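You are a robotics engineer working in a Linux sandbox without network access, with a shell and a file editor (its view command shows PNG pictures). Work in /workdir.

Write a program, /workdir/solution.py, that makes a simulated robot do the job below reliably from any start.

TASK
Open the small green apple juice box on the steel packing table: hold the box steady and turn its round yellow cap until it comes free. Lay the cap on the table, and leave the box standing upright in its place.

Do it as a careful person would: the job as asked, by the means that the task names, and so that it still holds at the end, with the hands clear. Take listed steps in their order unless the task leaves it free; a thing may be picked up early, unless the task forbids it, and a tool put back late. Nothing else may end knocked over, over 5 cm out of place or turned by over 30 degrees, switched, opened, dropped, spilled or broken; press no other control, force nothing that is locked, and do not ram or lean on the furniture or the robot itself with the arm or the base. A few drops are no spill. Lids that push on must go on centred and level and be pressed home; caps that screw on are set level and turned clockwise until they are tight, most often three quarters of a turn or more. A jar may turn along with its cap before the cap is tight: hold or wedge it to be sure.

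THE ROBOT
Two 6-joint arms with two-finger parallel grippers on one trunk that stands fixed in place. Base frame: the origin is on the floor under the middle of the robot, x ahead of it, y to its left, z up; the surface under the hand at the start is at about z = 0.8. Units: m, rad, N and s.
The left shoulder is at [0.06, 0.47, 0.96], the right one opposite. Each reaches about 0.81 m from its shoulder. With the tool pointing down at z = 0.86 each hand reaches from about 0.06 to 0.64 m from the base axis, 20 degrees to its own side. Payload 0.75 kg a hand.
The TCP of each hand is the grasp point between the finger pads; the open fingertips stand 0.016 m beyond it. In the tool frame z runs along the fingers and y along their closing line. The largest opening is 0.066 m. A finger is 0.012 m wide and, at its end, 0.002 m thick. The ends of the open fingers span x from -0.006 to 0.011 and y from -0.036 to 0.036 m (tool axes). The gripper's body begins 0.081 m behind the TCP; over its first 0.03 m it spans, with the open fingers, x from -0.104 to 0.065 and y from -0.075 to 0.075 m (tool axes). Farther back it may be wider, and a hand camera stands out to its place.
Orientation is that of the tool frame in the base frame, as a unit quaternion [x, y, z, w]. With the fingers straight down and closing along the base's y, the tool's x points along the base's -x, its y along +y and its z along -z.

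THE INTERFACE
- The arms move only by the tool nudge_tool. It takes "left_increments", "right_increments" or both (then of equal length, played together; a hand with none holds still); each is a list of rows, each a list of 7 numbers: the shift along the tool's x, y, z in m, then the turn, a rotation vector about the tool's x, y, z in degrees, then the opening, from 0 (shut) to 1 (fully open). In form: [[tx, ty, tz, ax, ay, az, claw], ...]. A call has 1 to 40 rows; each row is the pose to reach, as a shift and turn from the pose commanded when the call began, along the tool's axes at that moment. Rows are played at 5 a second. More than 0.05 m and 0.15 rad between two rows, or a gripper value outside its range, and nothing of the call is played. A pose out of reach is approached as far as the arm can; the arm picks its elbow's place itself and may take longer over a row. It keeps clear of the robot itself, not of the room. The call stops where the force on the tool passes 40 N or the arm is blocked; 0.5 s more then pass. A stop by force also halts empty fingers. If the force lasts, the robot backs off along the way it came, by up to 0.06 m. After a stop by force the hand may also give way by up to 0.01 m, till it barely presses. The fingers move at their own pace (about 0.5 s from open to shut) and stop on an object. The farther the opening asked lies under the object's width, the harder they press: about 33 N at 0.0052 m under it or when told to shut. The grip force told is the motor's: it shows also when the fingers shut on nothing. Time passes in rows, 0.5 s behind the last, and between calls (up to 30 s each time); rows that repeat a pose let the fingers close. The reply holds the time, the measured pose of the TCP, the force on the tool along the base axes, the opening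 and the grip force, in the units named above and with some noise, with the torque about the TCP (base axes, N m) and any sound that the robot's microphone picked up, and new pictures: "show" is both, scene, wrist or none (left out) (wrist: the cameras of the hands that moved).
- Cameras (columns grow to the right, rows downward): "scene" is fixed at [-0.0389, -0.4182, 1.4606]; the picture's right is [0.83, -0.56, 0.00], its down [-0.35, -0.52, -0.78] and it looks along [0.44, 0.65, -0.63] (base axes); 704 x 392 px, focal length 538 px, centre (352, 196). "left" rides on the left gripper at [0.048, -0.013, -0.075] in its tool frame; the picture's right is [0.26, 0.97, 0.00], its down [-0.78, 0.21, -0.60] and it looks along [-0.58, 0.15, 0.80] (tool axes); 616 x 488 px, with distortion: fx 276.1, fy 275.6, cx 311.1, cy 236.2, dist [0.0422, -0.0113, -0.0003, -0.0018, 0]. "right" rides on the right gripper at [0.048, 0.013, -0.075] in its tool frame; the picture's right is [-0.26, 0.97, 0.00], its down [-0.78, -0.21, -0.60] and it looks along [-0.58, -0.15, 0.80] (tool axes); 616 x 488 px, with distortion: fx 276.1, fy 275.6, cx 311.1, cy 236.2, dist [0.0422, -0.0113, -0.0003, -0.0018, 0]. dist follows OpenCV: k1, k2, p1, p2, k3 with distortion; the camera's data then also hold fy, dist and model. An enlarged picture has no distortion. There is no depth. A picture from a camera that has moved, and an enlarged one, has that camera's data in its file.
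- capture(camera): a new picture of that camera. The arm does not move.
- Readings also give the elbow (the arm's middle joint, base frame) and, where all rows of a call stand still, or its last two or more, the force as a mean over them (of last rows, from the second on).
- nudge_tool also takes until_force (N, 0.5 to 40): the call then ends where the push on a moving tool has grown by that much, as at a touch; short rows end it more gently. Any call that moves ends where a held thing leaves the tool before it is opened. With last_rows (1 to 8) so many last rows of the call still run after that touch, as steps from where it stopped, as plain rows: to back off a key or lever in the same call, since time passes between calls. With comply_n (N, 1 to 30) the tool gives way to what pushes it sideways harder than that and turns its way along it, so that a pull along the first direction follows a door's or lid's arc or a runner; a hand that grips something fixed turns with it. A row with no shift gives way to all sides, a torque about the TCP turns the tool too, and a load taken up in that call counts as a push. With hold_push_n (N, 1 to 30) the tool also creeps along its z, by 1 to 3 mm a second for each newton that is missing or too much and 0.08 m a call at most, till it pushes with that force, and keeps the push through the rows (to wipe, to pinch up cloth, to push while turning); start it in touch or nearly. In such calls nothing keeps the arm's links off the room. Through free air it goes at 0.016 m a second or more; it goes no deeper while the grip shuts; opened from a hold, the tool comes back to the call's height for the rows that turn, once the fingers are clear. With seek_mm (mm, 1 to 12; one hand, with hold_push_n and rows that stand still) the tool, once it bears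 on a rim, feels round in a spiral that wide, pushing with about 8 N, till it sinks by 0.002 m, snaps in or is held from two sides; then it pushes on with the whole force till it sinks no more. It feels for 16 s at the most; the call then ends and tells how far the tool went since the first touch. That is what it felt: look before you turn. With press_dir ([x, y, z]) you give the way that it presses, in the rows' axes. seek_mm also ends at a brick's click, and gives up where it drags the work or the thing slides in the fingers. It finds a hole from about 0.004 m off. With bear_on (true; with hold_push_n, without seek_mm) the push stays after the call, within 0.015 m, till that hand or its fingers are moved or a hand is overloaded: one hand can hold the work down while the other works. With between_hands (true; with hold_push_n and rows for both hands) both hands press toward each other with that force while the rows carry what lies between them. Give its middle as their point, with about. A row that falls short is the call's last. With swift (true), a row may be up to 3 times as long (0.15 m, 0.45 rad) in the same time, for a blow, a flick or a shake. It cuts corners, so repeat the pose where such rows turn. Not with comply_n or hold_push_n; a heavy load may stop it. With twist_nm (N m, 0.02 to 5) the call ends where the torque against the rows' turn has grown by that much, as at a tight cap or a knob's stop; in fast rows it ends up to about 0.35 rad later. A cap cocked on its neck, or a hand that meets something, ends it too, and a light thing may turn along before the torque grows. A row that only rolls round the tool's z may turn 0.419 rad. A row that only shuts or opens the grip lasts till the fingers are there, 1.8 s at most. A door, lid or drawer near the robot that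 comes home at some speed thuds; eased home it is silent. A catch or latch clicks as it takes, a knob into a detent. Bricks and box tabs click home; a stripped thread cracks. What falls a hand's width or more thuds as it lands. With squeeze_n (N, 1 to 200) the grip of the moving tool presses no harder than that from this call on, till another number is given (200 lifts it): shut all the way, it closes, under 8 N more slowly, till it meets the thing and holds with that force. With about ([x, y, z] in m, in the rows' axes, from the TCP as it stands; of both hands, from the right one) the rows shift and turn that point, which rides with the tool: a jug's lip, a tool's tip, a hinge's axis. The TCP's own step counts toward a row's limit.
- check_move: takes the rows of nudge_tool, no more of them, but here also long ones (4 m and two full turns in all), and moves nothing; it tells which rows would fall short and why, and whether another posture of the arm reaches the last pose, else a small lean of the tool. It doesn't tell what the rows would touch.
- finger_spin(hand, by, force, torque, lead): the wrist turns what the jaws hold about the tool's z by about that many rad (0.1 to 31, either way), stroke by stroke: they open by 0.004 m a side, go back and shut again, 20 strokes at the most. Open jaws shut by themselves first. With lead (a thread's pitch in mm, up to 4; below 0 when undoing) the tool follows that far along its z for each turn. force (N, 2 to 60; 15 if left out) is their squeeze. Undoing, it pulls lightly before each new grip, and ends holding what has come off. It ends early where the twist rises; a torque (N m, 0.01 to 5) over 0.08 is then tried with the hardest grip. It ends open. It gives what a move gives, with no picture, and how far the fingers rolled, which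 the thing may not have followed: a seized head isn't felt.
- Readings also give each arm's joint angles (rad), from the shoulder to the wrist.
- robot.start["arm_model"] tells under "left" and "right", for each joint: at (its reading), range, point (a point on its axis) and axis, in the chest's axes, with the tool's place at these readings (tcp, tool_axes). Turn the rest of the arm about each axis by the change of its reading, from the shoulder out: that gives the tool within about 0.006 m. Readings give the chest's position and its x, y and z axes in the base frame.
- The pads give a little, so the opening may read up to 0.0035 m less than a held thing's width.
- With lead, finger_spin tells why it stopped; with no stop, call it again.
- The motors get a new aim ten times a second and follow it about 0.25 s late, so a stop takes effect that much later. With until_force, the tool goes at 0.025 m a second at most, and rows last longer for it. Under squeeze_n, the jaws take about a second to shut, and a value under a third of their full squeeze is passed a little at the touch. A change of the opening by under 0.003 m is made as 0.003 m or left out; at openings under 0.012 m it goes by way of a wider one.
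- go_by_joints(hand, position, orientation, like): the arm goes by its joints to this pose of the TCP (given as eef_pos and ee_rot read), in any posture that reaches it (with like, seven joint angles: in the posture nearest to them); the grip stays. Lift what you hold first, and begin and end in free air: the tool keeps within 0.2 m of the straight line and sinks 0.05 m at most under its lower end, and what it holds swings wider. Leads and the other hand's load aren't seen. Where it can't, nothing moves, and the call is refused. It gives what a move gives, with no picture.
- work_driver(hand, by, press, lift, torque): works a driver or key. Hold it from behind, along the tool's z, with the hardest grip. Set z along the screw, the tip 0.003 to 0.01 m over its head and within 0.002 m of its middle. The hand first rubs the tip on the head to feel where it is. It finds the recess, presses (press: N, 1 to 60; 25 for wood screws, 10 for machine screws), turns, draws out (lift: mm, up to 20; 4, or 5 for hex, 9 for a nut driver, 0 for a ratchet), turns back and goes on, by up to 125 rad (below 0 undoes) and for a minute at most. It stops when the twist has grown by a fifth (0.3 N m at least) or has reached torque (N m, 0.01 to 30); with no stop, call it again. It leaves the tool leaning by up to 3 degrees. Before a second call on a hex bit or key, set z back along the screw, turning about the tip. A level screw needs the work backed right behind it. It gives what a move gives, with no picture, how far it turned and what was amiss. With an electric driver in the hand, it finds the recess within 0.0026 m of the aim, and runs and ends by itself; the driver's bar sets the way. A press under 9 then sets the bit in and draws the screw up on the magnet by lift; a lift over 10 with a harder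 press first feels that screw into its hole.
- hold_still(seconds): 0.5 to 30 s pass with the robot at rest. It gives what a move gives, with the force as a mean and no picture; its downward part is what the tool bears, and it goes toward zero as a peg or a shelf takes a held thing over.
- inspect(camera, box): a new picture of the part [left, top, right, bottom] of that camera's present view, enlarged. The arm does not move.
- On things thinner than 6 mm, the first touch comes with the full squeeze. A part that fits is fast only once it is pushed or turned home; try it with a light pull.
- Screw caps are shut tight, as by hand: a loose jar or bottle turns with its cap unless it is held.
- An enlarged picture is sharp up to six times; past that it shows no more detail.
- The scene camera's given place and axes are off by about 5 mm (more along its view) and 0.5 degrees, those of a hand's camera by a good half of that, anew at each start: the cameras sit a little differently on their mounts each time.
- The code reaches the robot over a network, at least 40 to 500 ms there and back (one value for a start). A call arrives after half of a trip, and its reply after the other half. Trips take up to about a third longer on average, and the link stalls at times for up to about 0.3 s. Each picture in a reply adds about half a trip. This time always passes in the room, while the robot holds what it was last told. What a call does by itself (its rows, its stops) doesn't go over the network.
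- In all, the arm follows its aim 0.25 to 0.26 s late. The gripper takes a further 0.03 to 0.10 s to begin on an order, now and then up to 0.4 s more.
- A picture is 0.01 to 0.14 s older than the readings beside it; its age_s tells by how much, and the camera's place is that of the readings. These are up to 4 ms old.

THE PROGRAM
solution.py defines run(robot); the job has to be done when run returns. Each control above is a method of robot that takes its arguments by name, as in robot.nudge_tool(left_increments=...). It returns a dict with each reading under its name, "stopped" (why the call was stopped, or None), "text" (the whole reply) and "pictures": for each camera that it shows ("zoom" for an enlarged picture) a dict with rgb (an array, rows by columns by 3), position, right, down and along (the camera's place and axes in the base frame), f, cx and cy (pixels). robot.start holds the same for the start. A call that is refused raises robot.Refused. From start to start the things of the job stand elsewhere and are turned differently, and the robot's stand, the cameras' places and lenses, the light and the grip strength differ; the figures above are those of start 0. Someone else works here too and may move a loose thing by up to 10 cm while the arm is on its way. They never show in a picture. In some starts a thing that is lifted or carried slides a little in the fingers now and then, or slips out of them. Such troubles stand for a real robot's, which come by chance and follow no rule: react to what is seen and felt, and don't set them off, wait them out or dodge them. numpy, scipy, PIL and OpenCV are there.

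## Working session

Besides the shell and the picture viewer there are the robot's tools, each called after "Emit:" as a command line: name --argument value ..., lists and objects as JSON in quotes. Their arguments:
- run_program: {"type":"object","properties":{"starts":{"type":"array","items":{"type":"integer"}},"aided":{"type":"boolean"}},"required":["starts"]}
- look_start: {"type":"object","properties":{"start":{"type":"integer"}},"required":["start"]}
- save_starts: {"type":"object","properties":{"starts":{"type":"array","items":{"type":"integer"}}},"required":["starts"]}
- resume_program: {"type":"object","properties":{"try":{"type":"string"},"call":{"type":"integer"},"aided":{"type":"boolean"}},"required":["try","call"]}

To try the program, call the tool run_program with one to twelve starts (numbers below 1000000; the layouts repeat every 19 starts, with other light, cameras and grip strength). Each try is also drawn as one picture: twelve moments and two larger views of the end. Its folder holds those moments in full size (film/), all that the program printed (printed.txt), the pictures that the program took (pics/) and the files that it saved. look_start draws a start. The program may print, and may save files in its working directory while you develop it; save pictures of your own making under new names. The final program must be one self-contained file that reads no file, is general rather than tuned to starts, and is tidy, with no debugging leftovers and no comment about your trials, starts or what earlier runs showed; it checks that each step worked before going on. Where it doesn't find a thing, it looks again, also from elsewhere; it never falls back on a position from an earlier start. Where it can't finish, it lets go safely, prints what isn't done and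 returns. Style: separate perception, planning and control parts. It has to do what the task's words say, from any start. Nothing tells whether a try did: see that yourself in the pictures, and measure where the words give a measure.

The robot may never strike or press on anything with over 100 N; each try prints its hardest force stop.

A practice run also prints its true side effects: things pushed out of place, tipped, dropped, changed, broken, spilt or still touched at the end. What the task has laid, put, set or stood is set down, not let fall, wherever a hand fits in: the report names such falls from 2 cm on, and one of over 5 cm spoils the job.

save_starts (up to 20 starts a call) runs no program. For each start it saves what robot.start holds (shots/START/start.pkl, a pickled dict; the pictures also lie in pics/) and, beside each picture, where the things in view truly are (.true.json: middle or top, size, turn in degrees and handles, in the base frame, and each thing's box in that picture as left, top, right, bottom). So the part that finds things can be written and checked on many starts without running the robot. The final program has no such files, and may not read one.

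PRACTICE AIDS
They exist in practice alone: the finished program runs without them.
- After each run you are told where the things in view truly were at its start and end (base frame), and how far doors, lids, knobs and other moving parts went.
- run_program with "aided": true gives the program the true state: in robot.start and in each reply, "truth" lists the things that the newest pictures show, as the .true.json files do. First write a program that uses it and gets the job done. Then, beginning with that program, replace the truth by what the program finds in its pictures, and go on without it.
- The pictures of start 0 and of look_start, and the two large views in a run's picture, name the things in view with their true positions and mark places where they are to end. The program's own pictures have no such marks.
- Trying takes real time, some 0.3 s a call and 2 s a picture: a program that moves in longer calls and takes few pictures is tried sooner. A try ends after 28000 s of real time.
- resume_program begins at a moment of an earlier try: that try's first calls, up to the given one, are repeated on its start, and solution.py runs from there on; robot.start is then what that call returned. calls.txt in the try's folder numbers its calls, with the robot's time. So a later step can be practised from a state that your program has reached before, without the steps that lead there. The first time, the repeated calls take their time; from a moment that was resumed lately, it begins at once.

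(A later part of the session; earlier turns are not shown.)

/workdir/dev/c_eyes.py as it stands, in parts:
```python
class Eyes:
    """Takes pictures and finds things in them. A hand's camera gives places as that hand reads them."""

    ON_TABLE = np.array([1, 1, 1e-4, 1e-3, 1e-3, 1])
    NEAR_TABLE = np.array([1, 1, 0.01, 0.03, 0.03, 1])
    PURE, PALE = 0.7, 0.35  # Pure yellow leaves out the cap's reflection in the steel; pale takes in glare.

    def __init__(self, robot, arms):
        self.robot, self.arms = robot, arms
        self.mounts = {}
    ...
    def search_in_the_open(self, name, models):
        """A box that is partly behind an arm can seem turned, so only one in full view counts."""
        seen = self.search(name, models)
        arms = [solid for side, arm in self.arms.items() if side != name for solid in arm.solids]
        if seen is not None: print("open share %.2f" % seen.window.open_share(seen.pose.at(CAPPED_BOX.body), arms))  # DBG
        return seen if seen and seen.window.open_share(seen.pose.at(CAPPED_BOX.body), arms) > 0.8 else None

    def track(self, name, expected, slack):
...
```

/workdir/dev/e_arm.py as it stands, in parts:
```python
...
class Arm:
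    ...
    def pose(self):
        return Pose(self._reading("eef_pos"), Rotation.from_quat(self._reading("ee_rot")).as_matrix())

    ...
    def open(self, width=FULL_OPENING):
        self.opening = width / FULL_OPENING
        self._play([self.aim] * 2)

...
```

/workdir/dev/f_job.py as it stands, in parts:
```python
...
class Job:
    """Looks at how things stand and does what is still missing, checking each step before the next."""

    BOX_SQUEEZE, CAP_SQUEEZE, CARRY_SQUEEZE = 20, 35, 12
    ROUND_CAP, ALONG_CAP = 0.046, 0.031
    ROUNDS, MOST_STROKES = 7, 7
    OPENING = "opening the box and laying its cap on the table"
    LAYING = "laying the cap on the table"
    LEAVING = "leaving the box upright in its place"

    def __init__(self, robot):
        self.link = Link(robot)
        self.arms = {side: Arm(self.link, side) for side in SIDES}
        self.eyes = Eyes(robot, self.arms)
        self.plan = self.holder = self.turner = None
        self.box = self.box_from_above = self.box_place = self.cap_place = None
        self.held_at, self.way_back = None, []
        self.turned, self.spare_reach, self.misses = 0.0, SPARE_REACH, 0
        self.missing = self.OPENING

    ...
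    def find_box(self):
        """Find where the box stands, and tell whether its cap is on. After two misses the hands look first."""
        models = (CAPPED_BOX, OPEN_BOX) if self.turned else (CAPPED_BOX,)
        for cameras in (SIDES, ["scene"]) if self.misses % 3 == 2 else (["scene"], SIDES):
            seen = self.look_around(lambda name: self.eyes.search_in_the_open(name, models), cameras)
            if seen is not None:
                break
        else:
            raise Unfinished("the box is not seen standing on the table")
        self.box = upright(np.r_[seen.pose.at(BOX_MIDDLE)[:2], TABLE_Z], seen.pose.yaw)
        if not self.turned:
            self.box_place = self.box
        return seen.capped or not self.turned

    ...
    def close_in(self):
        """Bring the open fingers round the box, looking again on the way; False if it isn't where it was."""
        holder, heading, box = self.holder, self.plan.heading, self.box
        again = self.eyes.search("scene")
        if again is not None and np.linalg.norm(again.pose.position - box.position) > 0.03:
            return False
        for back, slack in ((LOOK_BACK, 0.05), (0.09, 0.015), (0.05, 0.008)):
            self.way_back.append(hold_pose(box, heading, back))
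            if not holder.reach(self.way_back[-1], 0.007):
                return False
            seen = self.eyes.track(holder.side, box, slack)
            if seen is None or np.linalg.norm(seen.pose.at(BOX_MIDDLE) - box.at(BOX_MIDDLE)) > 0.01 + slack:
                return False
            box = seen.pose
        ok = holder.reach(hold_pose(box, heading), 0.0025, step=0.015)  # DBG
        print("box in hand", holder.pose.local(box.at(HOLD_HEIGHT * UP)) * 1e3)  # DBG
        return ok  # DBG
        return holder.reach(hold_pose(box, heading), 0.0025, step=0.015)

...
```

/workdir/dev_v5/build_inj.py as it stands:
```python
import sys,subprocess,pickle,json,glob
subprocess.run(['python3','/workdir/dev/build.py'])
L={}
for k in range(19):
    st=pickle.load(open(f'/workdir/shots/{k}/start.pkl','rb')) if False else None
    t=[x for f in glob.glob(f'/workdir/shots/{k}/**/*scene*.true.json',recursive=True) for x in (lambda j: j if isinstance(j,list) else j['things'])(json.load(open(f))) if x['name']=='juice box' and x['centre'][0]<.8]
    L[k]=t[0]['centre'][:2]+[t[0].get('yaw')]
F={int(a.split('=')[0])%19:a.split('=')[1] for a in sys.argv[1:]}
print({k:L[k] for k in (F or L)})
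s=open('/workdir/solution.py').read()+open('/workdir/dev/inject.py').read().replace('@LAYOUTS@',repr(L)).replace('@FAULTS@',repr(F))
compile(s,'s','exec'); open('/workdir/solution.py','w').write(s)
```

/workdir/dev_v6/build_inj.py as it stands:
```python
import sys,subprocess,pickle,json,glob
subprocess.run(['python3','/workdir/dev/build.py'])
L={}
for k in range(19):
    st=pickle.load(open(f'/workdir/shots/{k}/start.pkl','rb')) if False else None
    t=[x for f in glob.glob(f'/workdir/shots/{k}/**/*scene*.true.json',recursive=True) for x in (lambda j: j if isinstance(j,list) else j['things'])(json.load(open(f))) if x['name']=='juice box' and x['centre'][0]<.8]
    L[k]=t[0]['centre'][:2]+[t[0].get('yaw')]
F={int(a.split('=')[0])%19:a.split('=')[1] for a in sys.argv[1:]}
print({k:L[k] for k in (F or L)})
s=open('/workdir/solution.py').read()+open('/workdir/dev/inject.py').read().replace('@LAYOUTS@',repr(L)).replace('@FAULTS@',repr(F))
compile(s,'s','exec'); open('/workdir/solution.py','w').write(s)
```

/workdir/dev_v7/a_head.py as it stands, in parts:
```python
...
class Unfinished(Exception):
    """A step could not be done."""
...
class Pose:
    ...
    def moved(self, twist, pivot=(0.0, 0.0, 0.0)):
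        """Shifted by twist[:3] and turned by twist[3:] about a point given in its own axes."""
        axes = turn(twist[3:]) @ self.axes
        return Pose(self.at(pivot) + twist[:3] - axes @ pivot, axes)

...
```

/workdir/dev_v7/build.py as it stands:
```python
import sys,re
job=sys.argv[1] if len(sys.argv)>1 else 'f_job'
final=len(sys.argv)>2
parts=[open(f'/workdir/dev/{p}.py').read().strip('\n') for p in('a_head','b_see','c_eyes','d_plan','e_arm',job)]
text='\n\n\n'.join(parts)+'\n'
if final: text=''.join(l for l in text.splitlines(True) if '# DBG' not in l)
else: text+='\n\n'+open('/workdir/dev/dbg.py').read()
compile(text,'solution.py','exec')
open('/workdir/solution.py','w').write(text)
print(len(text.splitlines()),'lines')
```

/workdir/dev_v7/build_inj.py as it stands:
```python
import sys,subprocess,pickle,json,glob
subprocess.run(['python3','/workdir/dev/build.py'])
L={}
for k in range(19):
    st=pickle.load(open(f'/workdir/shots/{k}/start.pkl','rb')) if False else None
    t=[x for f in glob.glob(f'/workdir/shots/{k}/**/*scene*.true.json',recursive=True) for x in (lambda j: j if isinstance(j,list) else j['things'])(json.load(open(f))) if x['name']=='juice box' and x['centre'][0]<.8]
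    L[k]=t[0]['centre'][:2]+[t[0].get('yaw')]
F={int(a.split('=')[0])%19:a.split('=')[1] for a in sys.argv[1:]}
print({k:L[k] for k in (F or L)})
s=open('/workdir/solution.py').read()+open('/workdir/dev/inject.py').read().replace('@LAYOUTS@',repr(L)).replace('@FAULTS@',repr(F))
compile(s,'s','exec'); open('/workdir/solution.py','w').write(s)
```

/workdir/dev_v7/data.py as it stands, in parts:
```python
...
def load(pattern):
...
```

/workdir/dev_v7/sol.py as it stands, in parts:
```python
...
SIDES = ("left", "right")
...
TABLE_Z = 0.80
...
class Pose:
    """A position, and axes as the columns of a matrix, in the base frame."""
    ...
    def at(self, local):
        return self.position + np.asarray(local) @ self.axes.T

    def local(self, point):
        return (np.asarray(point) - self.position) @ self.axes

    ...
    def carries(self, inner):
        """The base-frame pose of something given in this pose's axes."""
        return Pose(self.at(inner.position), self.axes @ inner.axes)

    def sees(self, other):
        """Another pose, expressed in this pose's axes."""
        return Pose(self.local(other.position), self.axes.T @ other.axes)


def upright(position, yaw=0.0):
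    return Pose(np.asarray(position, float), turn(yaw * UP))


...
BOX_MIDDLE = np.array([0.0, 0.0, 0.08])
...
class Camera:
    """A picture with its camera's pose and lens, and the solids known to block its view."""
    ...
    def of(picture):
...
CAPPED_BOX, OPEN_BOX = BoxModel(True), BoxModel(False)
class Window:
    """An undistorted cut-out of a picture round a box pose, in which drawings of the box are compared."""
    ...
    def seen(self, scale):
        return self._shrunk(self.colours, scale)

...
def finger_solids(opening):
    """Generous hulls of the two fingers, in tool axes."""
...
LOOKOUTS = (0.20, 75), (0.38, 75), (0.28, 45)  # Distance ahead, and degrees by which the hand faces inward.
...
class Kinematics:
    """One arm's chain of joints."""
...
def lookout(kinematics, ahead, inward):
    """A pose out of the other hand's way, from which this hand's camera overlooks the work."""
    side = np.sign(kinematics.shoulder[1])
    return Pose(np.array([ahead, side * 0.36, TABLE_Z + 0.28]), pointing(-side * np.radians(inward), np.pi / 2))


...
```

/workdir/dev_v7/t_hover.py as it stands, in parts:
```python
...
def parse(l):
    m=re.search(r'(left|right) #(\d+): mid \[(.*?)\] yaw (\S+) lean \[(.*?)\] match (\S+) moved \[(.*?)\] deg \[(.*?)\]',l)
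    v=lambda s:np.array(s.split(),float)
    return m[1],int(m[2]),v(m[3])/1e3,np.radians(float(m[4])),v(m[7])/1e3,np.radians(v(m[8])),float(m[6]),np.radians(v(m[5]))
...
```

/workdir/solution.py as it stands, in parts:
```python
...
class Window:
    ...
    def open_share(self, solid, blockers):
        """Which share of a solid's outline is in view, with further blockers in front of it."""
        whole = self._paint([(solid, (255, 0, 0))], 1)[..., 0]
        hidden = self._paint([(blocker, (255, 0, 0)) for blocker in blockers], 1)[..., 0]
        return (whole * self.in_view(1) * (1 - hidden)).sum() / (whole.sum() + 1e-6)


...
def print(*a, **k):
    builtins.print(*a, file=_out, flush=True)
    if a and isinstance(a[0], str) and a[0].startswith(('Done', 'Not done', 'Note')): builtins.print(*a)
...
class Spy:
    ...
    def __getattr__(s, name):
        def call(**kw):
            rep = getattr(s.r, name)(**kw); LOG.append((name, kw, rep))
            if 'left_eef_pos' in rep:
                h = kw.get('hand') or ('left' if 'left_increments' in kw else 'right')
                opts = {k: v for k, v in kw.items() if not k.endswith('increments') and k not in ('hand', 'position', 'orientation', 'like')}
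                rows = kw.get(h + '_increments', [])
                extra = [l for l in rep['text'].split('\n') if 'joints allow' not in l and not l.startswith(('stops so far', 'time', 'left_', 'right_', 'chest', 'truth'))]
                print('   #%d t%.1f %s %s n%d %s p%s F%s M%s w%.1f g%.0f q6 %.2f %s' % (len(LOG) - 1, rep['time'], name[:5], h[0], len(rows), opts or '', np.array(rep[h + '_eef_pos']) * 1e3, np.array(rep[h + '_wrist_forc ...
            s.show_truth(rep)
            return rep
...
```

View /workdir/runs/061_start830018/sheet.png

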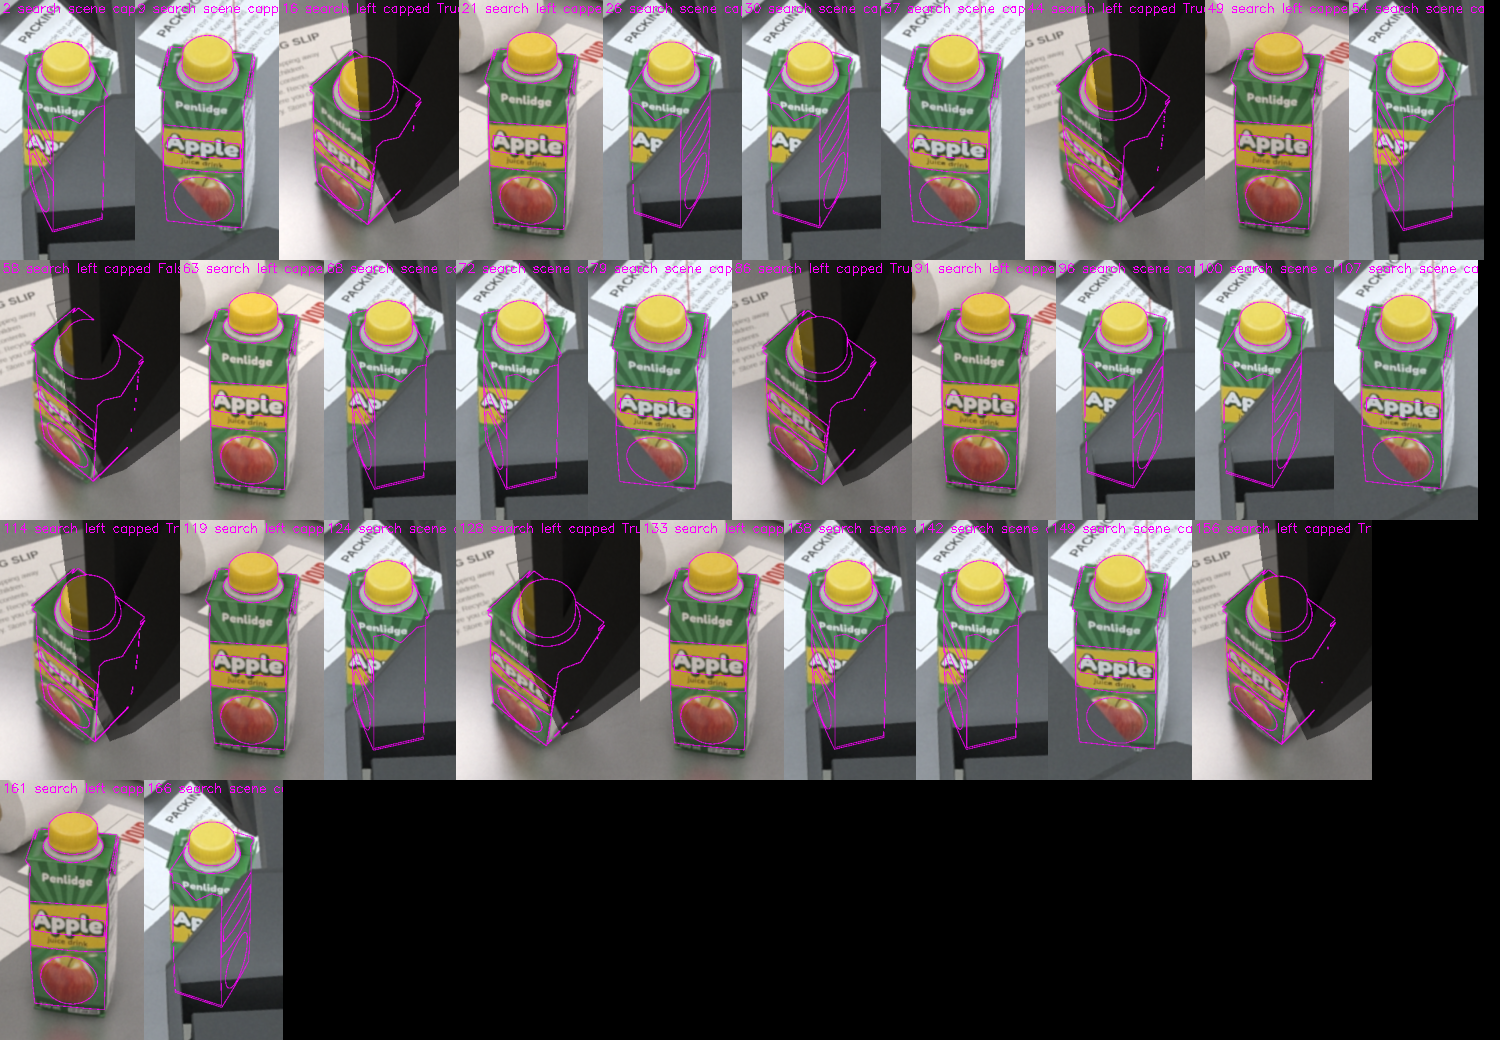

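```bash
cd /workdir && python3 - <<'EOF'
def sub(path, old, new):
    s=open(path).read(); assert s.count(old)==1,(path,old,s.count(old)); open(path,'w').write(s.replace(old,new))
sub('dev/f_job.py','''            raise Unfinished("the box is not seen standing on the table")
''','''            raise Unfinished("the box is not seen standing on the table")
        self.box_doubt = self.SCENE_DOUBT if "scene" in cameras else self.HAND_DOUBT
''')
sub('dev/f_job.py','''again.pose.position - box.position) > 0.03:''','''again.pose.position - box.position) > self.box_doubt:''')
sub('dev/f_job.py','''    ROUNDS, MOST_STROKES = 7, 7
''','''    ROUNDS, MOST_STROKES = 7, 7
    SCENE_DOUBT, HAND_DOUBT = 0.03, 0.06  # How far a later scene picture may place a box that hasn't moved.
''')
sub('dev/f_job.py','''        self.box = self.box_from_above = self.box_place = self.cap_place = None
''','''        self.box = self.box_doubt = self.box_from_above = self.box_place = self.cap_place = None
''')
EOF
python3 dev/build_inj.py 600020=moved:0.07:0.05:2 600021=moved:-0.09:0.0:1 600028=blind+drop_carry:0.8; for r in 600092 600090 600037 600020; do echo == $r; grep -E '^(search|open share|box off|track)' runs/061_start$r/debug.txt | cut -c1-150 | head -20; done
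```

```text
1440 lines
{0: [0.319, -0.011, -63.0], 1: [0.339, -0.035, -162.0], 8: [0.241, 0.058, 73.0]}
== 600092
search scene capped True #2: mid [ 437.3 -108.6  880. ] yaw 45.2 lean [-0.1  0. ] match 0.84 
open share 0.39
search scene capped True #6: mid [ 437.3 -108.7  880. ] yaw 46.5 lean [-0.1  0. ] match 0.95 
open share 1.00
search scene capped True #11: mid [ 437.3 -108.7  880. ] yaw 46.1 lean [-0.1  0. ] match 0.95 
track left #14: mid [ 452.7 -107.4  870.7] yaw 47.2 lean [ 5.1 -1.8] match 0.92 moved [15.3  1.3 -9.3] deg [1.9 5.1 0.7]
track left #16: mid [ 454.5 -107.   874.4] yaw 46.2 lean [ 4.5 -1.1] match 0.92 moved [1.8 0.3 3.7] deg [-0.8 -0.6 -1. ]
track left #18: mid [ 453.6 -106.   875.2] yaw 43.8 lean [ 4.9 -1.5] match 0.92 moved [-0.9  1.1  0.8] deg [ 0.2  0.5 -2.5]
search scene capped False #96: mid [ 439.4 -113.   880. ] yaw 44.0 lean [-0.  0.] match 0.82 
open share 0.41
search scene capped False #100: mid [ 439.5 -113.2  880. ] yaw 45.6 lean [-0.1  0. ] match 0.94 
open share 1.00
box off [-1.8 -4.7  0. ] -0.8669730294929142
== 600090
search scene capped True #2: mid [ 340.8 -111.   880. ] yaw 43.8 lean [-0.1  0. ] match 0.84 
open share 0.00
search scene capped True #6: mid [ 340.6 -111.2  880. ] yaw 43.9 lean [-0.1  0. ] match 0.95 
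open share 1.00
search scene capped True #11: mid [ 340.6 -111.2  880. ] yaw 43.2 lean [-0.1  0. ] match 0.92 
track left #14: mid [ 346.9 -116.8  876.9] yaw 44.2 lean [ 3.3 -2. ] match 0.92 moved [ 6.3 -5.6 -3.1] deg [2.  3.3 0.2]
track left #16: mid [ 345.9 -115.5  879.6] yaw 42.6 lean [ 3.7 -1.8] match 0.93 moved [-1.   1.3  2.7] deg [-0.3  0.5 -1.6]
track left #18: mid [ 344.7 -114.9  880.5] yaw 40.6 lean [ 3.3 -1.5] match 0.92 moved [-1.2  0.6  0.9] deg [-0.4 -0.4 -2. ]
search scene capped False #97: mid [ 342.1 -113.9  880. ] yaw 44.1 lean [-0.1  0. ] match 0.82 
open share 0.00
search scene capped False #101: mid [ 341.7 -114.2  880. ] yaw 42.8 lean [-0.1  0. ] match 0.92 
open share 1.00
box off [-1.3 -2.9  0. ] -1.069427194945594
== 600037
search left capped True #14: mid [427.7  66.5 876.4] yaw 73.5 lean [-1.  -1.8] match 0.95 
open share 0.75
search right capped False #16: mid [429.3  49.1 879.4] yaw 73.1 lean [ 0.2 -0.5] match 0.05 
search left capped True #20: mid [423.4  58.7 871.6] yaw 72.8 lean [-1.4 -0.2] match 0.95 
open share 1.00
track right #27: mid [439.9  38.2 882. ] yaw 71.7 lean [3.  0.7] match 0.94 moved [ 16.5 -20.5   2. ] deg [-0.7  3.  -1.1]
track right #29: mid [445.2  48.1 882.8] yaw 72.2 lean [ 4.9 -0.9] match 0.88 moved [5.3 9.9 0.8] deg [1.6 1.9 0.5]
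track right #31: mid [445.2  52.8 883.5] yaw 73.0 lean [ 4.8 -1.4] match 0.84 moved [-0.   4.8  0.8] deg [ 0.6 -0.1  0.8]
search scene capped False #111: mid [446.6  57.3 880. ] yaw 76.9 lean [-0.  0.] match 0.93 
open share 1.00
box off [  5.6 -22.6   0. ] 4.070971842330988
== 600020
search scene capped True #2: mid [313.6   3.  880. ] yaw 119.3 lean [-0. -0.] match 0.95 
open share 1.00
search scene capped True #5: mid [313.6   3.  880. ] yaw 119.5 lean [-0. -0.] match 0.95 
track right #7: mid [318.5   6.1 869.3] yaw 179.6 lean [ 5.4 -2.6] match 0.70 moved [  4.9   3.1 -10.7] deg [2.7 5.4 0.2]
search scene capped True #13: mid [313.7   3.  880. ] yaw 119.3 lean [-0. -0.] match 0.95 
open share 1.00
search scene capped True #16: mid [313.6   3.  880. ] yaw 119.1 lean [-0. -0.] match 0.95 
track right #18: mid [318.4   6.3 869.5] yaw 179.1 lean [ 5.  -2.7] match 0.70 moved [  4.7   3.2 -10.5] deg [ 2.7  5.  -0.3]
search left capped True #24: mid [316.  -16.1 884. ] yaw 118.5 lean [0.7 0.4] match 1.00 
open share 1.00
search scene capped True #27: mid [313.6   3.  880. ] yaw 119.3 lean [-0. -0.] match 0.95 
track left #29: mid [328.7 -10.9 884.7] yaw 119.2 lean [0.  1.3] match 0.99 moved [12.7  5.2  4.7] deg [-1.3  0.   0.7]
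track left #31: mid [325.3  -6.2 884.5] yaw 118.9 lean [ 1.9 -0.4] match 0.92 moved [-3.4  4.7 -0.2] deg [ 1.7  1.8 -0.3]
track left #33: mid [324.6  -6.9 884.4] yaw 118.4 lean [1.6 0. ] match 0.90 moved [-0.6 -0.7 -0.1] deg [-0.4 -0.3 -0.6]
search scene capped False #110: mid [319.4  -0.2 880. ] yaw 121.0 lean [-0. -0.] match 0.94 
open share 1.00
box off [ 12.3 -10.6   0. ] 2.4863605676407508
```

Emit:
run_program --starts '[830018,600020,600021,600028]' --aided true

```text
start 830018: the program ran to its end; ended at 230 s after 155 calls; force stops 0; side effects: none; picture: runs/062_start830018/film.png
truly, at the start (base frame, m): juice box middle [0.424, 0.078, 0.859], turned -153.0 degrees; lid middle [0.424, 0.078, 0.916], turned -153.0 degrees; void slip middle [0.51, -0.07, 0.8], its own corners [[0.468, -0.01, 0.8], [0.477, -0.135, 0.8], [0.552, -0.13, 0.8], [0.543, -0.005, 0.8]], 100% lying open; rubber stamp middle [0.51, 0.17, 0.839], turned -90.0 degrees; tare key middle [0.517, 0.27, 0.841], slid to -0.0 (shut 0.0, open 0.002); label roll middle [0.58, -0.05, 0.838], turned -90.0 degrees; packing slip middle [0.52, 0.07, 0.8], turned -90.0 degrees; marker pen middle [0.472, 0.35, 0.809], turned -90.0 degrees; nut bag middle [0.6, -0.23, 0.815]; print key middle [0.677, 0.055, 0.89], slid to -0.0 (shut 0.0, open 0.002)
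truly, at the end (base frame, m): juice box middle [0.423, 0.086, 0.859], turned -149.0 degrees; lid middle [0.334, 0.229, 0.805], turned 26.0 degrees; void slip middle [0.51, -0.07, 0.8], its own corners [[0.468, -0.01, 0.8], [0.477, -0.135, 0.8], [0.552, -0.13, 0.8], [0.543, -0.005, 0.8]], 100% lying open; rubber stamp middle [0.51, 0.17, 0.839], turned -90.0 degrees; tare key middle [0.517, 0.27, 0.841], slid to -0.0 (shut 0.0, open 0.002); label roll middle [0.58, -0.05, 0.838], turned -90.0 degrees; packing slip middle [0.52, 0.07, 0.8], turned -90.0 degrees; marker pen middle [0.472, 0.35, 0.809], turned -90.0 degrees; nut bag middle [0.6, -0.23, 0.815]; print key middle [0.677, 0.055, 0.89], slid to -0.0 (shut 0.0, open 0.002)
truly, parts that move: tare key slides from 0 (shut) to 2 (open) mm: -0 at the start, -0 to -0 on the way, -0 at the end; print key slides from 0 (shut) to 2 (open) mm: -0 at the start, -0 to -0 on the way, -0 at the end; tape gun roll turns from 0 (shut) to 360 (open) degrees: -0 at the start, -0 to -0 on the way, -0 at the end; tape gun roller turns from 0 (shut) to 360 (open) degrees: 0 at the start, 0 to 0 on the way, 0 at the end; sealer arm turns from -22 (shut) to 1 (open) degrees: -22 at the start, -22 to -22 on the way, -22 at the end; printer lid turns from 0 (shut) to 100 (open) degrees: -0 at the start, -0 to -0 on the way, -0 at the end
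Done: the box stands open in its place and its cap lies on the table.

start 600020: the program ran to its end; ended at 179 s after 111 calls; force stops 0; side effects: none; picture: runs/062_start600020/film.png
truly, at the start (base frame, m): juice box middle [0.319, -0.011, 0.859], turned -63.0 degrees; lid middle [0.319, -0.011, 0.916], turned -63.0 degrees; tare key middle [0.517, 0.17, 0.841], slid to -0.0 (shut 0.0, open 0.002); rubber stamp middle [0.51, 0.07, 0.839], turned -90.0 degrees; void slip middle [0.51, -0.17, 0.8], its own corners [[0.468, -0.11, 0.8], [0.477, -0.235, 0.8], [0.552, -0.23, 0.8], [0.543, -0.105, 0.8]], 100% lying open; marker pen middle [0.472, 0.25, 0.809], turned -90.0 degrees; label roll middle [0.58, -0.15, 0.838], turned -90.0 degrees; packing slip middle [0.52, -0.03, 0.8], turned -90.0 degrees; nut bag middle [0.6, -0.33, 0.815]; print key middle [0.677, -0.045, 0.89], slid to -0.0 (shut 0.0, open 0.002)
truly, at the end (base frame, m): juice box middle [0.323, -0.015, 0.859], turned -63.0 degrees; lid middle [0.347, -0.155, 0.805], turned 169.0 degrees; tare key middle [0.517, 0.17, 0.841], slid to -0.0 (shut 0.0, open 0.002); rubber stamp middle [0.51, 0.07, 0.839], turned -90.0 degrees; marker pen middle [0.472, 0.25, 0.809], turned -90.0 degrees; void slip middle [0.51, -0.17, 0.8], its own corners [[0.468, -0.11, 0.8], [0.477, -0.235, 0.8], [0.552, -0.23, 0.8], [0.543, -0.105, 0.8]], 100% lying open; label roll middle [0.58, -0.15, 0.838], turned -90.0 degrees; packing slip middle [0.52, -0.03, 0.8], turned -90.0 degrees; print key middle [0.677, -0.045, 0.89], slid to -0.0 (shut 0.0, open 0.002); nut bag middle [0.6, -0.33, 0.815]
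truly, parts that move: tare key slides from 0 (shut) to 2 (open) mm: -0 at the start, -0 to -0 on the way, -0 at the end; print key slides from 0 (shut) to 2 (open) mm: -0 at the start, -0 to -0 on the way, -0 at the end; printer lid turns from 0 (shut) to 100 (open) degrees: -0 at the start, -0 to -0 on the way, -0 at the end
Note: fault moved:0.07:0.05:2
Note: INJECTED offset
Note: INJECTED offset
Done: the box stands open in its place and its cap lies on the table.

start 600021: the program ran to its end; ended at 116 s after 91 calls; force stops 0; side effects: none; picture: runs/062_start600021/film.png
truly, at the start (base frame, m): juice box middle [0.339, -0.035, 0.859], turned -162.0 degrees; lid middle [0.339, -0.035, 0.916], turned -162.0 degrees; tare key middle [0.567, 0.17, 0.841], slid to -0.0 (shut 0.0, open 0.002); rubber stamp middle [0.56, 0.07, 0.839], turned -90.0 degrees; marker pen middle [0.522, 0.25, 0.809], turned -90.0 degrees; packing slip middle [0.57, -0.03, 0.8], turned -90.0 degrees; void slip middle [0.56, -0.17, 0.8], its own corners [[0.518, -0.11, 0.8], [0.527, -0.235, 0.8], [0.602, -0.23, 0.8], [0.593, -0.105, 0.8]], 100% lying open; label roll middle [0.63, -0.15, 0.838], turned -90.0 degrees; parcel scale middle [0.688, 0.25, 0.826], turned -90.0 degrees
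truly, at the end (base frame, m): juice box middle [0.341, -0.038, 0.859], turned -162.0 degrees; rubber stamp middle [0.56, 0.07, 0.839], turned -90.0 degrees; marker pen middle [0.522, 0.25, 0.809], turned -90.0 degrees; lid middle [0.35, -0.179, 0.805], turned 74.0 degrees; packing slip middle [0.57, -0.03, 0.8], turned -90.0 degrees; void slip middle [0.56, -0.17, 0.8], its own corners [[0.518, -0.11, 0.8], [0.527, -0.235, 0.8], [0.602, -0.23, 0.8], [0.593, -0.105, 0.8]], 100% lying open; parcel scale middle [0.688, 0.25, 0.826], turned -90.0 degrees; label roll middle [0.63, -0.15, 0.838], turned -90.0 degrees
truly, parts that move: tare key slides from 0 (shut) to 2 (open) mm: -0 at the start, -0 to -0 on the way, -0 at the end; print key slides from 0 (shut) to 2 (open) mm: -0 at the start, -0 to -0 on the way, -0 at the end
Note: fault moved:-0.09:0.0:1
Note: INJECTED offset
Done: the box stands open in its place and its cap lies on the table.

start 600028: the program ran to its end; ended at 232 s after 176 calls; force stops 0; side effects: none; picture: runs/062_start600028/film.png
truly, at the start (base frame, m): juice box middle [0.241, 0.058, 0.859], turned 73.0 degrees; lid middle [0.241, 0.058, 0.916], turned 73.0 degrees; tare key middle [0.517, 0.27, 0.841], slid to -0.0 (shut 0.0, open 0.002); rubber stamp middle [0.51, 0.17, 0.839], turned -90.0 degrees; marker pen middle [0.472, 0.35, 0.809], turned -90.0 degrees; void slip middle [0.51, -0.07, 0.8], its own corners [[0.468, -0.01, 0.8], [0.477, -0.135, 0.8], [0.552, -0.13, 0.8], [0.543, -0.005, 0.8]], 100% lying open; label roll middle [0.58, -0.05, 0.838], turned -90.0 degrees; packing slip middle [0.52, 0.07, 0.8], turned -90.0 degrees; parcel scale middle [0.638, 0.35, 0.826], turned -90.0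 degrees; nut bag middle [0.6, -0.23, 0.815]; print key middle [0.677, 0.055, 0.89], slid to -0.0 (shut 0.0, open 0.002); ink pad middle [0.715, -0.085, 0.808], turned -90.0 degrees; label printer middle [0.727, 0.09, 0.844], turned -90.0 degrees; printer lid middle [0.763, 0.09, 0.903], turned to -0.0 degrees (shut 0.0, open 100.0); label roll middle [0.762, 0.09, 0.847], turned -90.0 degrees
truly, at the end (base frame, m): juice box middle [0.244, 0.062, 0.859], turned 73.0 degrees; lid middle [0.392, 0.231, 0.805], turned 78.0 degrees; tare key middle [0.517, 0.27, 0.841], slid to -0.0 (shut 0.0, open 0.002); rubber stamp middle [0.51, 0.17, 0.839], turned -90.0 degrees; void slip middle [0.51, -0.07, 0.8], its own corners [[0.468, -0.01, 0.8], [0.477, -0.135, 0.8], [0.552, -0.13, 0.8], [0.543, -0.005, 0.8]], 100% lying open; marker pen middle [0.472, 0.35, 0.809], turned -90.0 degrees; label roll middle [0.58, -0.05, 0.838], turned -90.0 degrees; packing slip middle [0.52, 0.07, 0.8], turned -90.0 degrees; parcel scale middle [0.638, 0.35, 0.826], turned -90.0 degrees; nut bag middle [0.6, -0.23, 0.815]; print key middle [0.677, 0.055, 0.89], slid to -0.0 (shut 0.0, open 0.002); ink pad middle [0.715, -0.085, 0.808], turned -90.0 degrees; label printer middle [0.727, 0.09, 0.844], turned -90.0 degrees; printer lid middle [0.763, 0.09, 0.903], turned to -0.0 degrees (shut 0.0, open 100.0); label roll middle [0.762, 0.09, 0.847], turned -90.0 degrees
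truly, parts that move: tare key slides from 0 (shut) to 2 (open) mm: -0 at the start, -0 to -0 on the way, -0 at the end; print key slides from 0 (shut) to 2 (open) mm: -0 at the start, -0 to -0 on the way, -0 at the end; printer lid turns from 0 (shut) to 100 (open) degrees: -0 at the start, -0 to -0 on the way, -0 at the end; tape gun roll turns from 0 (shut) to 360 (open) degrees: -0 at the start, -0 to -0 on the way, -0 at the end; tape gun roller turns from 0 (shut) to 360 (open) degrees: 0 at the start, 0 to 0 on the way, 0 at the end; sealer arm turns from -22 (shut) to 1 (open) degrees: -22 at the start, -22 to -22 on the way, -22 at the end; long parcel carton right flap turns from 90 (shut) to -10 (open) degrees: 0 at the start, 0 to 0 on the way, 0 at the end; sealer timer dial turns from -90 (shut) to 90 (open) degrees: 30 at the start, 30 to 30 on the way, 30 at the end
Note: fault blind
Note: fault drop_carry:0.8
Note: INJECTED drop at [360.4 164.8 958.2] 0.0
Done: the box stands open in its place and its cap lies on the table.
```

```bash
cd /workdir && python3 - <<'EOF'
def sub(path, old, new):
    s=open(path).read(); assert s.count(old)==1,(path,old,s.count(old)); open(path,'w').write(s.replace(old,new))
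sub('dev/c_eyes.py','''        return seen if seen and seen.window.open_share(seen.pose.at(CAPPED_BOX.body), arms) > 0.8 else None
''','''        in_the_open = seen is not None and seen.window.open_share(seen.pose.at(CAPPED_BOX.body), arms) > 0.8
        return seen if in_the_open else None
''')
sub('dev/f_job.py','''        for cameras in (SIDES, ["scene"]) if self.misses % 3 == 2 else (["scene"], SIDES):
''','''        order = (SIDES, ["scene"]) if self.misses % 3 == 2 else (["scene"], SIDES)
        for cameras in order:
''')
EOF
python3 dev/build.py f_job final && cp solution.py dev/sol.py && cat > dev/t_cover.py <<'EOF'
import sys,pickle; sys.path.insert(0,'/workdir/dev')
from sol import *
st=pickle.load(open('shots/0/start.pkl','rb'))
views=[]
for side in SIDES:
    k=Kinematics(st,side); home=Pose(np.array(st[side+'_eef_pos']),Rotation.from_quat(st[side+'_ee_rot']).as_matrix())
    cam=Camera.of(st['pictures'][side]); rel=home.sees(cam.pose)
    for post in LOOKOUTS:
        tool=lookout(k,*post)
        views.append(replace(cam,pose=tool.carries(rel),blockers=tuple(tool.at(s) for s in finger_solids(.066))))
ys=np.arange(.3,-.31,-.04)
print('      '+' '.join('%5.2f'%y for y in ys))
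for x in np.arange(.56,.13,-.04):
    row=[]
    for y in ys:
        b=upright([x,y,TABLE_Z],.5)
        row.append(sum(v.pose.local(b.at(BOX_MIDDLE))[2]>.05 and Window(v,b,80,.15).open_share(b.at(CAPPED_BOX.body),[])>.85 for v in views))
    print('%5.2f '%x+' '.join('%5d'%n for n in row))
EOF
OMP_NUM_THREADS=1 timeout 300 python3 dev/t_cover.py; grep -c DBG solution.py; awk 'length>120' solution.py | wc -l; python3 -m pyflakes solution.py 2>&1 | head; grep -n 'print(\|open(' solution.py | grep -v '\.open(\|def open\|_the_open('
```

```text
1369 lines
       0.30  0.26  0.22  0.18  0.14  0.10  0.06  0.02 -0.02 -0.06 -0.10 -0.14 -0.18 -0.22 -0.26 -0.30
 0.56     4     4     5     5     5     5     6     6     6     6     5     5     5     5     4     4
 0.52     4     5     5     4     5     6     6     6     6     6     6     4     4     5     5     4
 0.48     5     5     4     4     5     5     5     6     6     5     5     5     4     4     5     5
 0.44     5     4     4     5     5     5     5     4     4     5     5     5     5     4     4     5
 0.40     4     4     5     5     5     4     4     4     4     4     5     5     5     5     4     4
 0.36     4     4     5     5     4     4     4     4     4     4     4     4     5     5     5     4
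 0.32     5     4     2     2     2     2     2     2     2     2     2     2     2     2     4     5
 0.28     5     3     2     2     2     2     2     2     2     2     2     2     2     2     3     5
 0.24     5     4     2     2     2     2     2     2     2     2     2     2     2     2     5     5
 0.20     5     4     4     3     2     2     2     2     2     2     2     2     3     4     4     5
 0.16     3     1     2     2     1     0     0     0     0     0     0     1     1     2     1     3
0
0
python3.13: No module named pyflakes
1365:        print("Done: the box stands open in its place and its cap lies on the table.")
1369:        print(f"Not done: {job.missing} ({reason}).")
```

```bash
cd /workdir && python3 - <<'EOF'
import re,ast,collections
s=open('solution.py').read(); t=ast.parse(s)
names=set()
for n in ast.walk(t):
    if isinstance(n,(ast.FunctionDef,ast.ClassDef)): names.add(n.name)
    if isinstance(n,ast.Name) and isinstance(n.ctx,ast.Store): names.add(n.id)
    if isinstance(n,ast.Attribute) and isinstance(n.ctx,ast.Store): names.add(n.attr)
    if isinstance(n,ast.alias): names.add(n.asname or n.name)
    if isinstance(n,ast.arg): names.add(n.arg)
c=collections.Counter(re.findall(r'\w+',s))
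print('used once:',[n for n in names if c[n]<2])
print([l.strip() for l in s.splitlines() if '#' in l and not l.startswith('# ---')])
EOF
diff dev/final_v3.py solution.py; cp solution.py dev/final_v4.py; md5sum solution.py
```

```text
used once: ['run']
['# Perception', "PURE, PALE = 0.7, 0.35  # Pure yellow leaves out the cap's reflection in the steel; pale takes in glare.", '# Planning', 'SPARE_REACH = 0.036  # A nearly straight arm is hard to place finely.', 'NEAR_STRIP = np.array([0.31, 0.35, 0.39])  # Distances ahead at which the hands work with ease.', 'LOOKOUTS = (0.20, 75), (0.38, 75), (0.28, 45)  # Distance ahead, and degrees by which the hand faces inward.', '# Control', "# The robot doesn't tell which pose it commanded instead, so a known one is set.", '# The job', "SCENE_DOUBT, HAND_DOUBT = 0.03, 0.06  # How far a later scene picture may place a box that hasn't moved.", '# Looking', '# Holding the box', '# Unscrewing', '# A cap that slipped out may just lie on the spout, so it is lifted once more before it is turned.', '# Laying the cap', '# Letting go']
136a137,140
> def ball(middle, radius):
>     return middle + radius * np.vstack([ring(np.cos(rise), np.sin(rise))[::4] for rise in np.linspace(-1.4, 1.4, 5)])
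> 
> 
326a331,336
>     def open_share(self, solid, blockers):
>         """Which share of a solid's outline is in view, with further blockers in front of it."""
>         whole = self._paint([(solid, (255, 0, 0))], 1)[..., 0]
>         hidden = self._paint([(blocker, (255, 0, 0)) for blocker in blockers], 1)[..., 0]
>         return (whole * self.in_view(1) * (1 - hidden)).sum() / (whole.sum() + 1e-6)
> 
568a579,585
>     def search_in_the_open(self, name, models):
>         """A box that is partly behind an arm can seem turned, so only one in full view counts."""
>         seen = self.search(name, models)
>         arms = [solid for side, arm in self.arms.items() if side != name for solid in arm.solids]
>         in_the_open = seen is not None and seen.window.open_share(seen.pose.at(CAPPED_BOX.body), arms) > 0.8
>         return seen if in_the_open else None
> 
644a662
> LINK_RADIUS = 0.05
849a868,874
>     @property
>     def solids(self):
>         """Hulls of the upper arm, the forearm and the hand's parts."""
>         hand = self.pose.at(HAND_SPHERES[:, :3])
>         joints = [ball(joint, LINK_RADIUS) for joint in (self.kinematics.shoulder, self._reading("elbow"), hand[-1])]
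>         return np.vstack(joints[:2]), np.vstack(joints[1:]), *map(ball, hand, HAND_SPHERES[:, 3])
> 
1015a1041
>     SCENE_DOUBT, HAND_DOUBT = 0.03, 0.06  # How far a later scene picture may place a box that hasn't moved.
1025c1051
<         self.box = self.box_from_above = self.box_place = self.cap_place = None
---
>         self.box = self.box_doubt = self.box_from_above = self.box_place = self.cap_place = None
1027c1053
<         self.turned, self.spare_reach = 0.0, SPARE_REACH
---
>         self.turned, self.spare_reach, self.misses = 0.0, SPARE_REACH, 0
1048,1049c1074,1075
<     def look_around(self, look):
<         """Try each camera; where none shows the thing, move both hands and try again."""
---
>     def look_around(self, look, cameras):
>         """Try these cameras; where none shows the thing, move both hands and try again."""
1052c1078
<             return next((seen for seen in map(look, ("scene", *SIDES)) if seen is not None), None)
---
>             return next((seen for seen in map(look, cameras) if seen is not None), None)
1064c1090
<         """Find where the box stands, and tell whether its cap is on."""
---
>         """Find where the box stands, and tell whether its cap is on. After two misses the hands look first."""
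1066,1067c1092,1097
<         seen = self.look_around(lambda name: self.eyes.search(name, models))
<         if seen is None:
---
>         order = (SIDES, ["scene"]) if self.misses % 3 == 2 else (["scene"], SIDES)
>         for cameras in order:
>             seen = self.look_around(lambda name: self.eyes.search_in_the_open(name, models), cameras)
>             if seen is not None:
>                 break
>         else:
1068a1099
>         self.box_doubt = self.SCENE_DOUBT if "scene" in cameras else self.HAND_DOUBT
1075c1106
<         return self.look_around(lambda name: self.eyes.find_cap(name, near, radius))
---
>         return self.look_around(lambda name: self.eyes.find_cap(name, near, radius), ("scene", *SIDES))
1086,1092c1117,1126
<         if self.close_in() and self.grip_box():
<             places = cap_places(self.box, self.turner.kinematics, self.eyes.view(self.turner.side))
<             if self.unscrew():
<                 self.missing = self.LAYING
<                 self.lay_cap(self.turner, places)
<             else:
<                 self.spare_reach = 2 * SPARE_REACH
---
>         if not (self.close_in() and self.grip_box()):
>             self.misses += 1
>             return
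>         self.misses = 0
>         places = cap_places(self.box, self.turner.kinematics, self.eyes.view(self.turner.side))
>         if self.unscrew():
>             self.missing = self.LAYING
>             self.lay_cap(self.turner, places)
>         else:
>             self.spare_reach = 2 * SPARE_REACH
1109c1143
<         if again is not None and np.linalg.norm(again.pose.position - box.position) > 0.03:
---
>         if again is not None and np.linalg.norm(again.pose.position - box.position) > self.box_doubt:
9e1dbda6756a4a815992369a8280c4e3  solution.py
```

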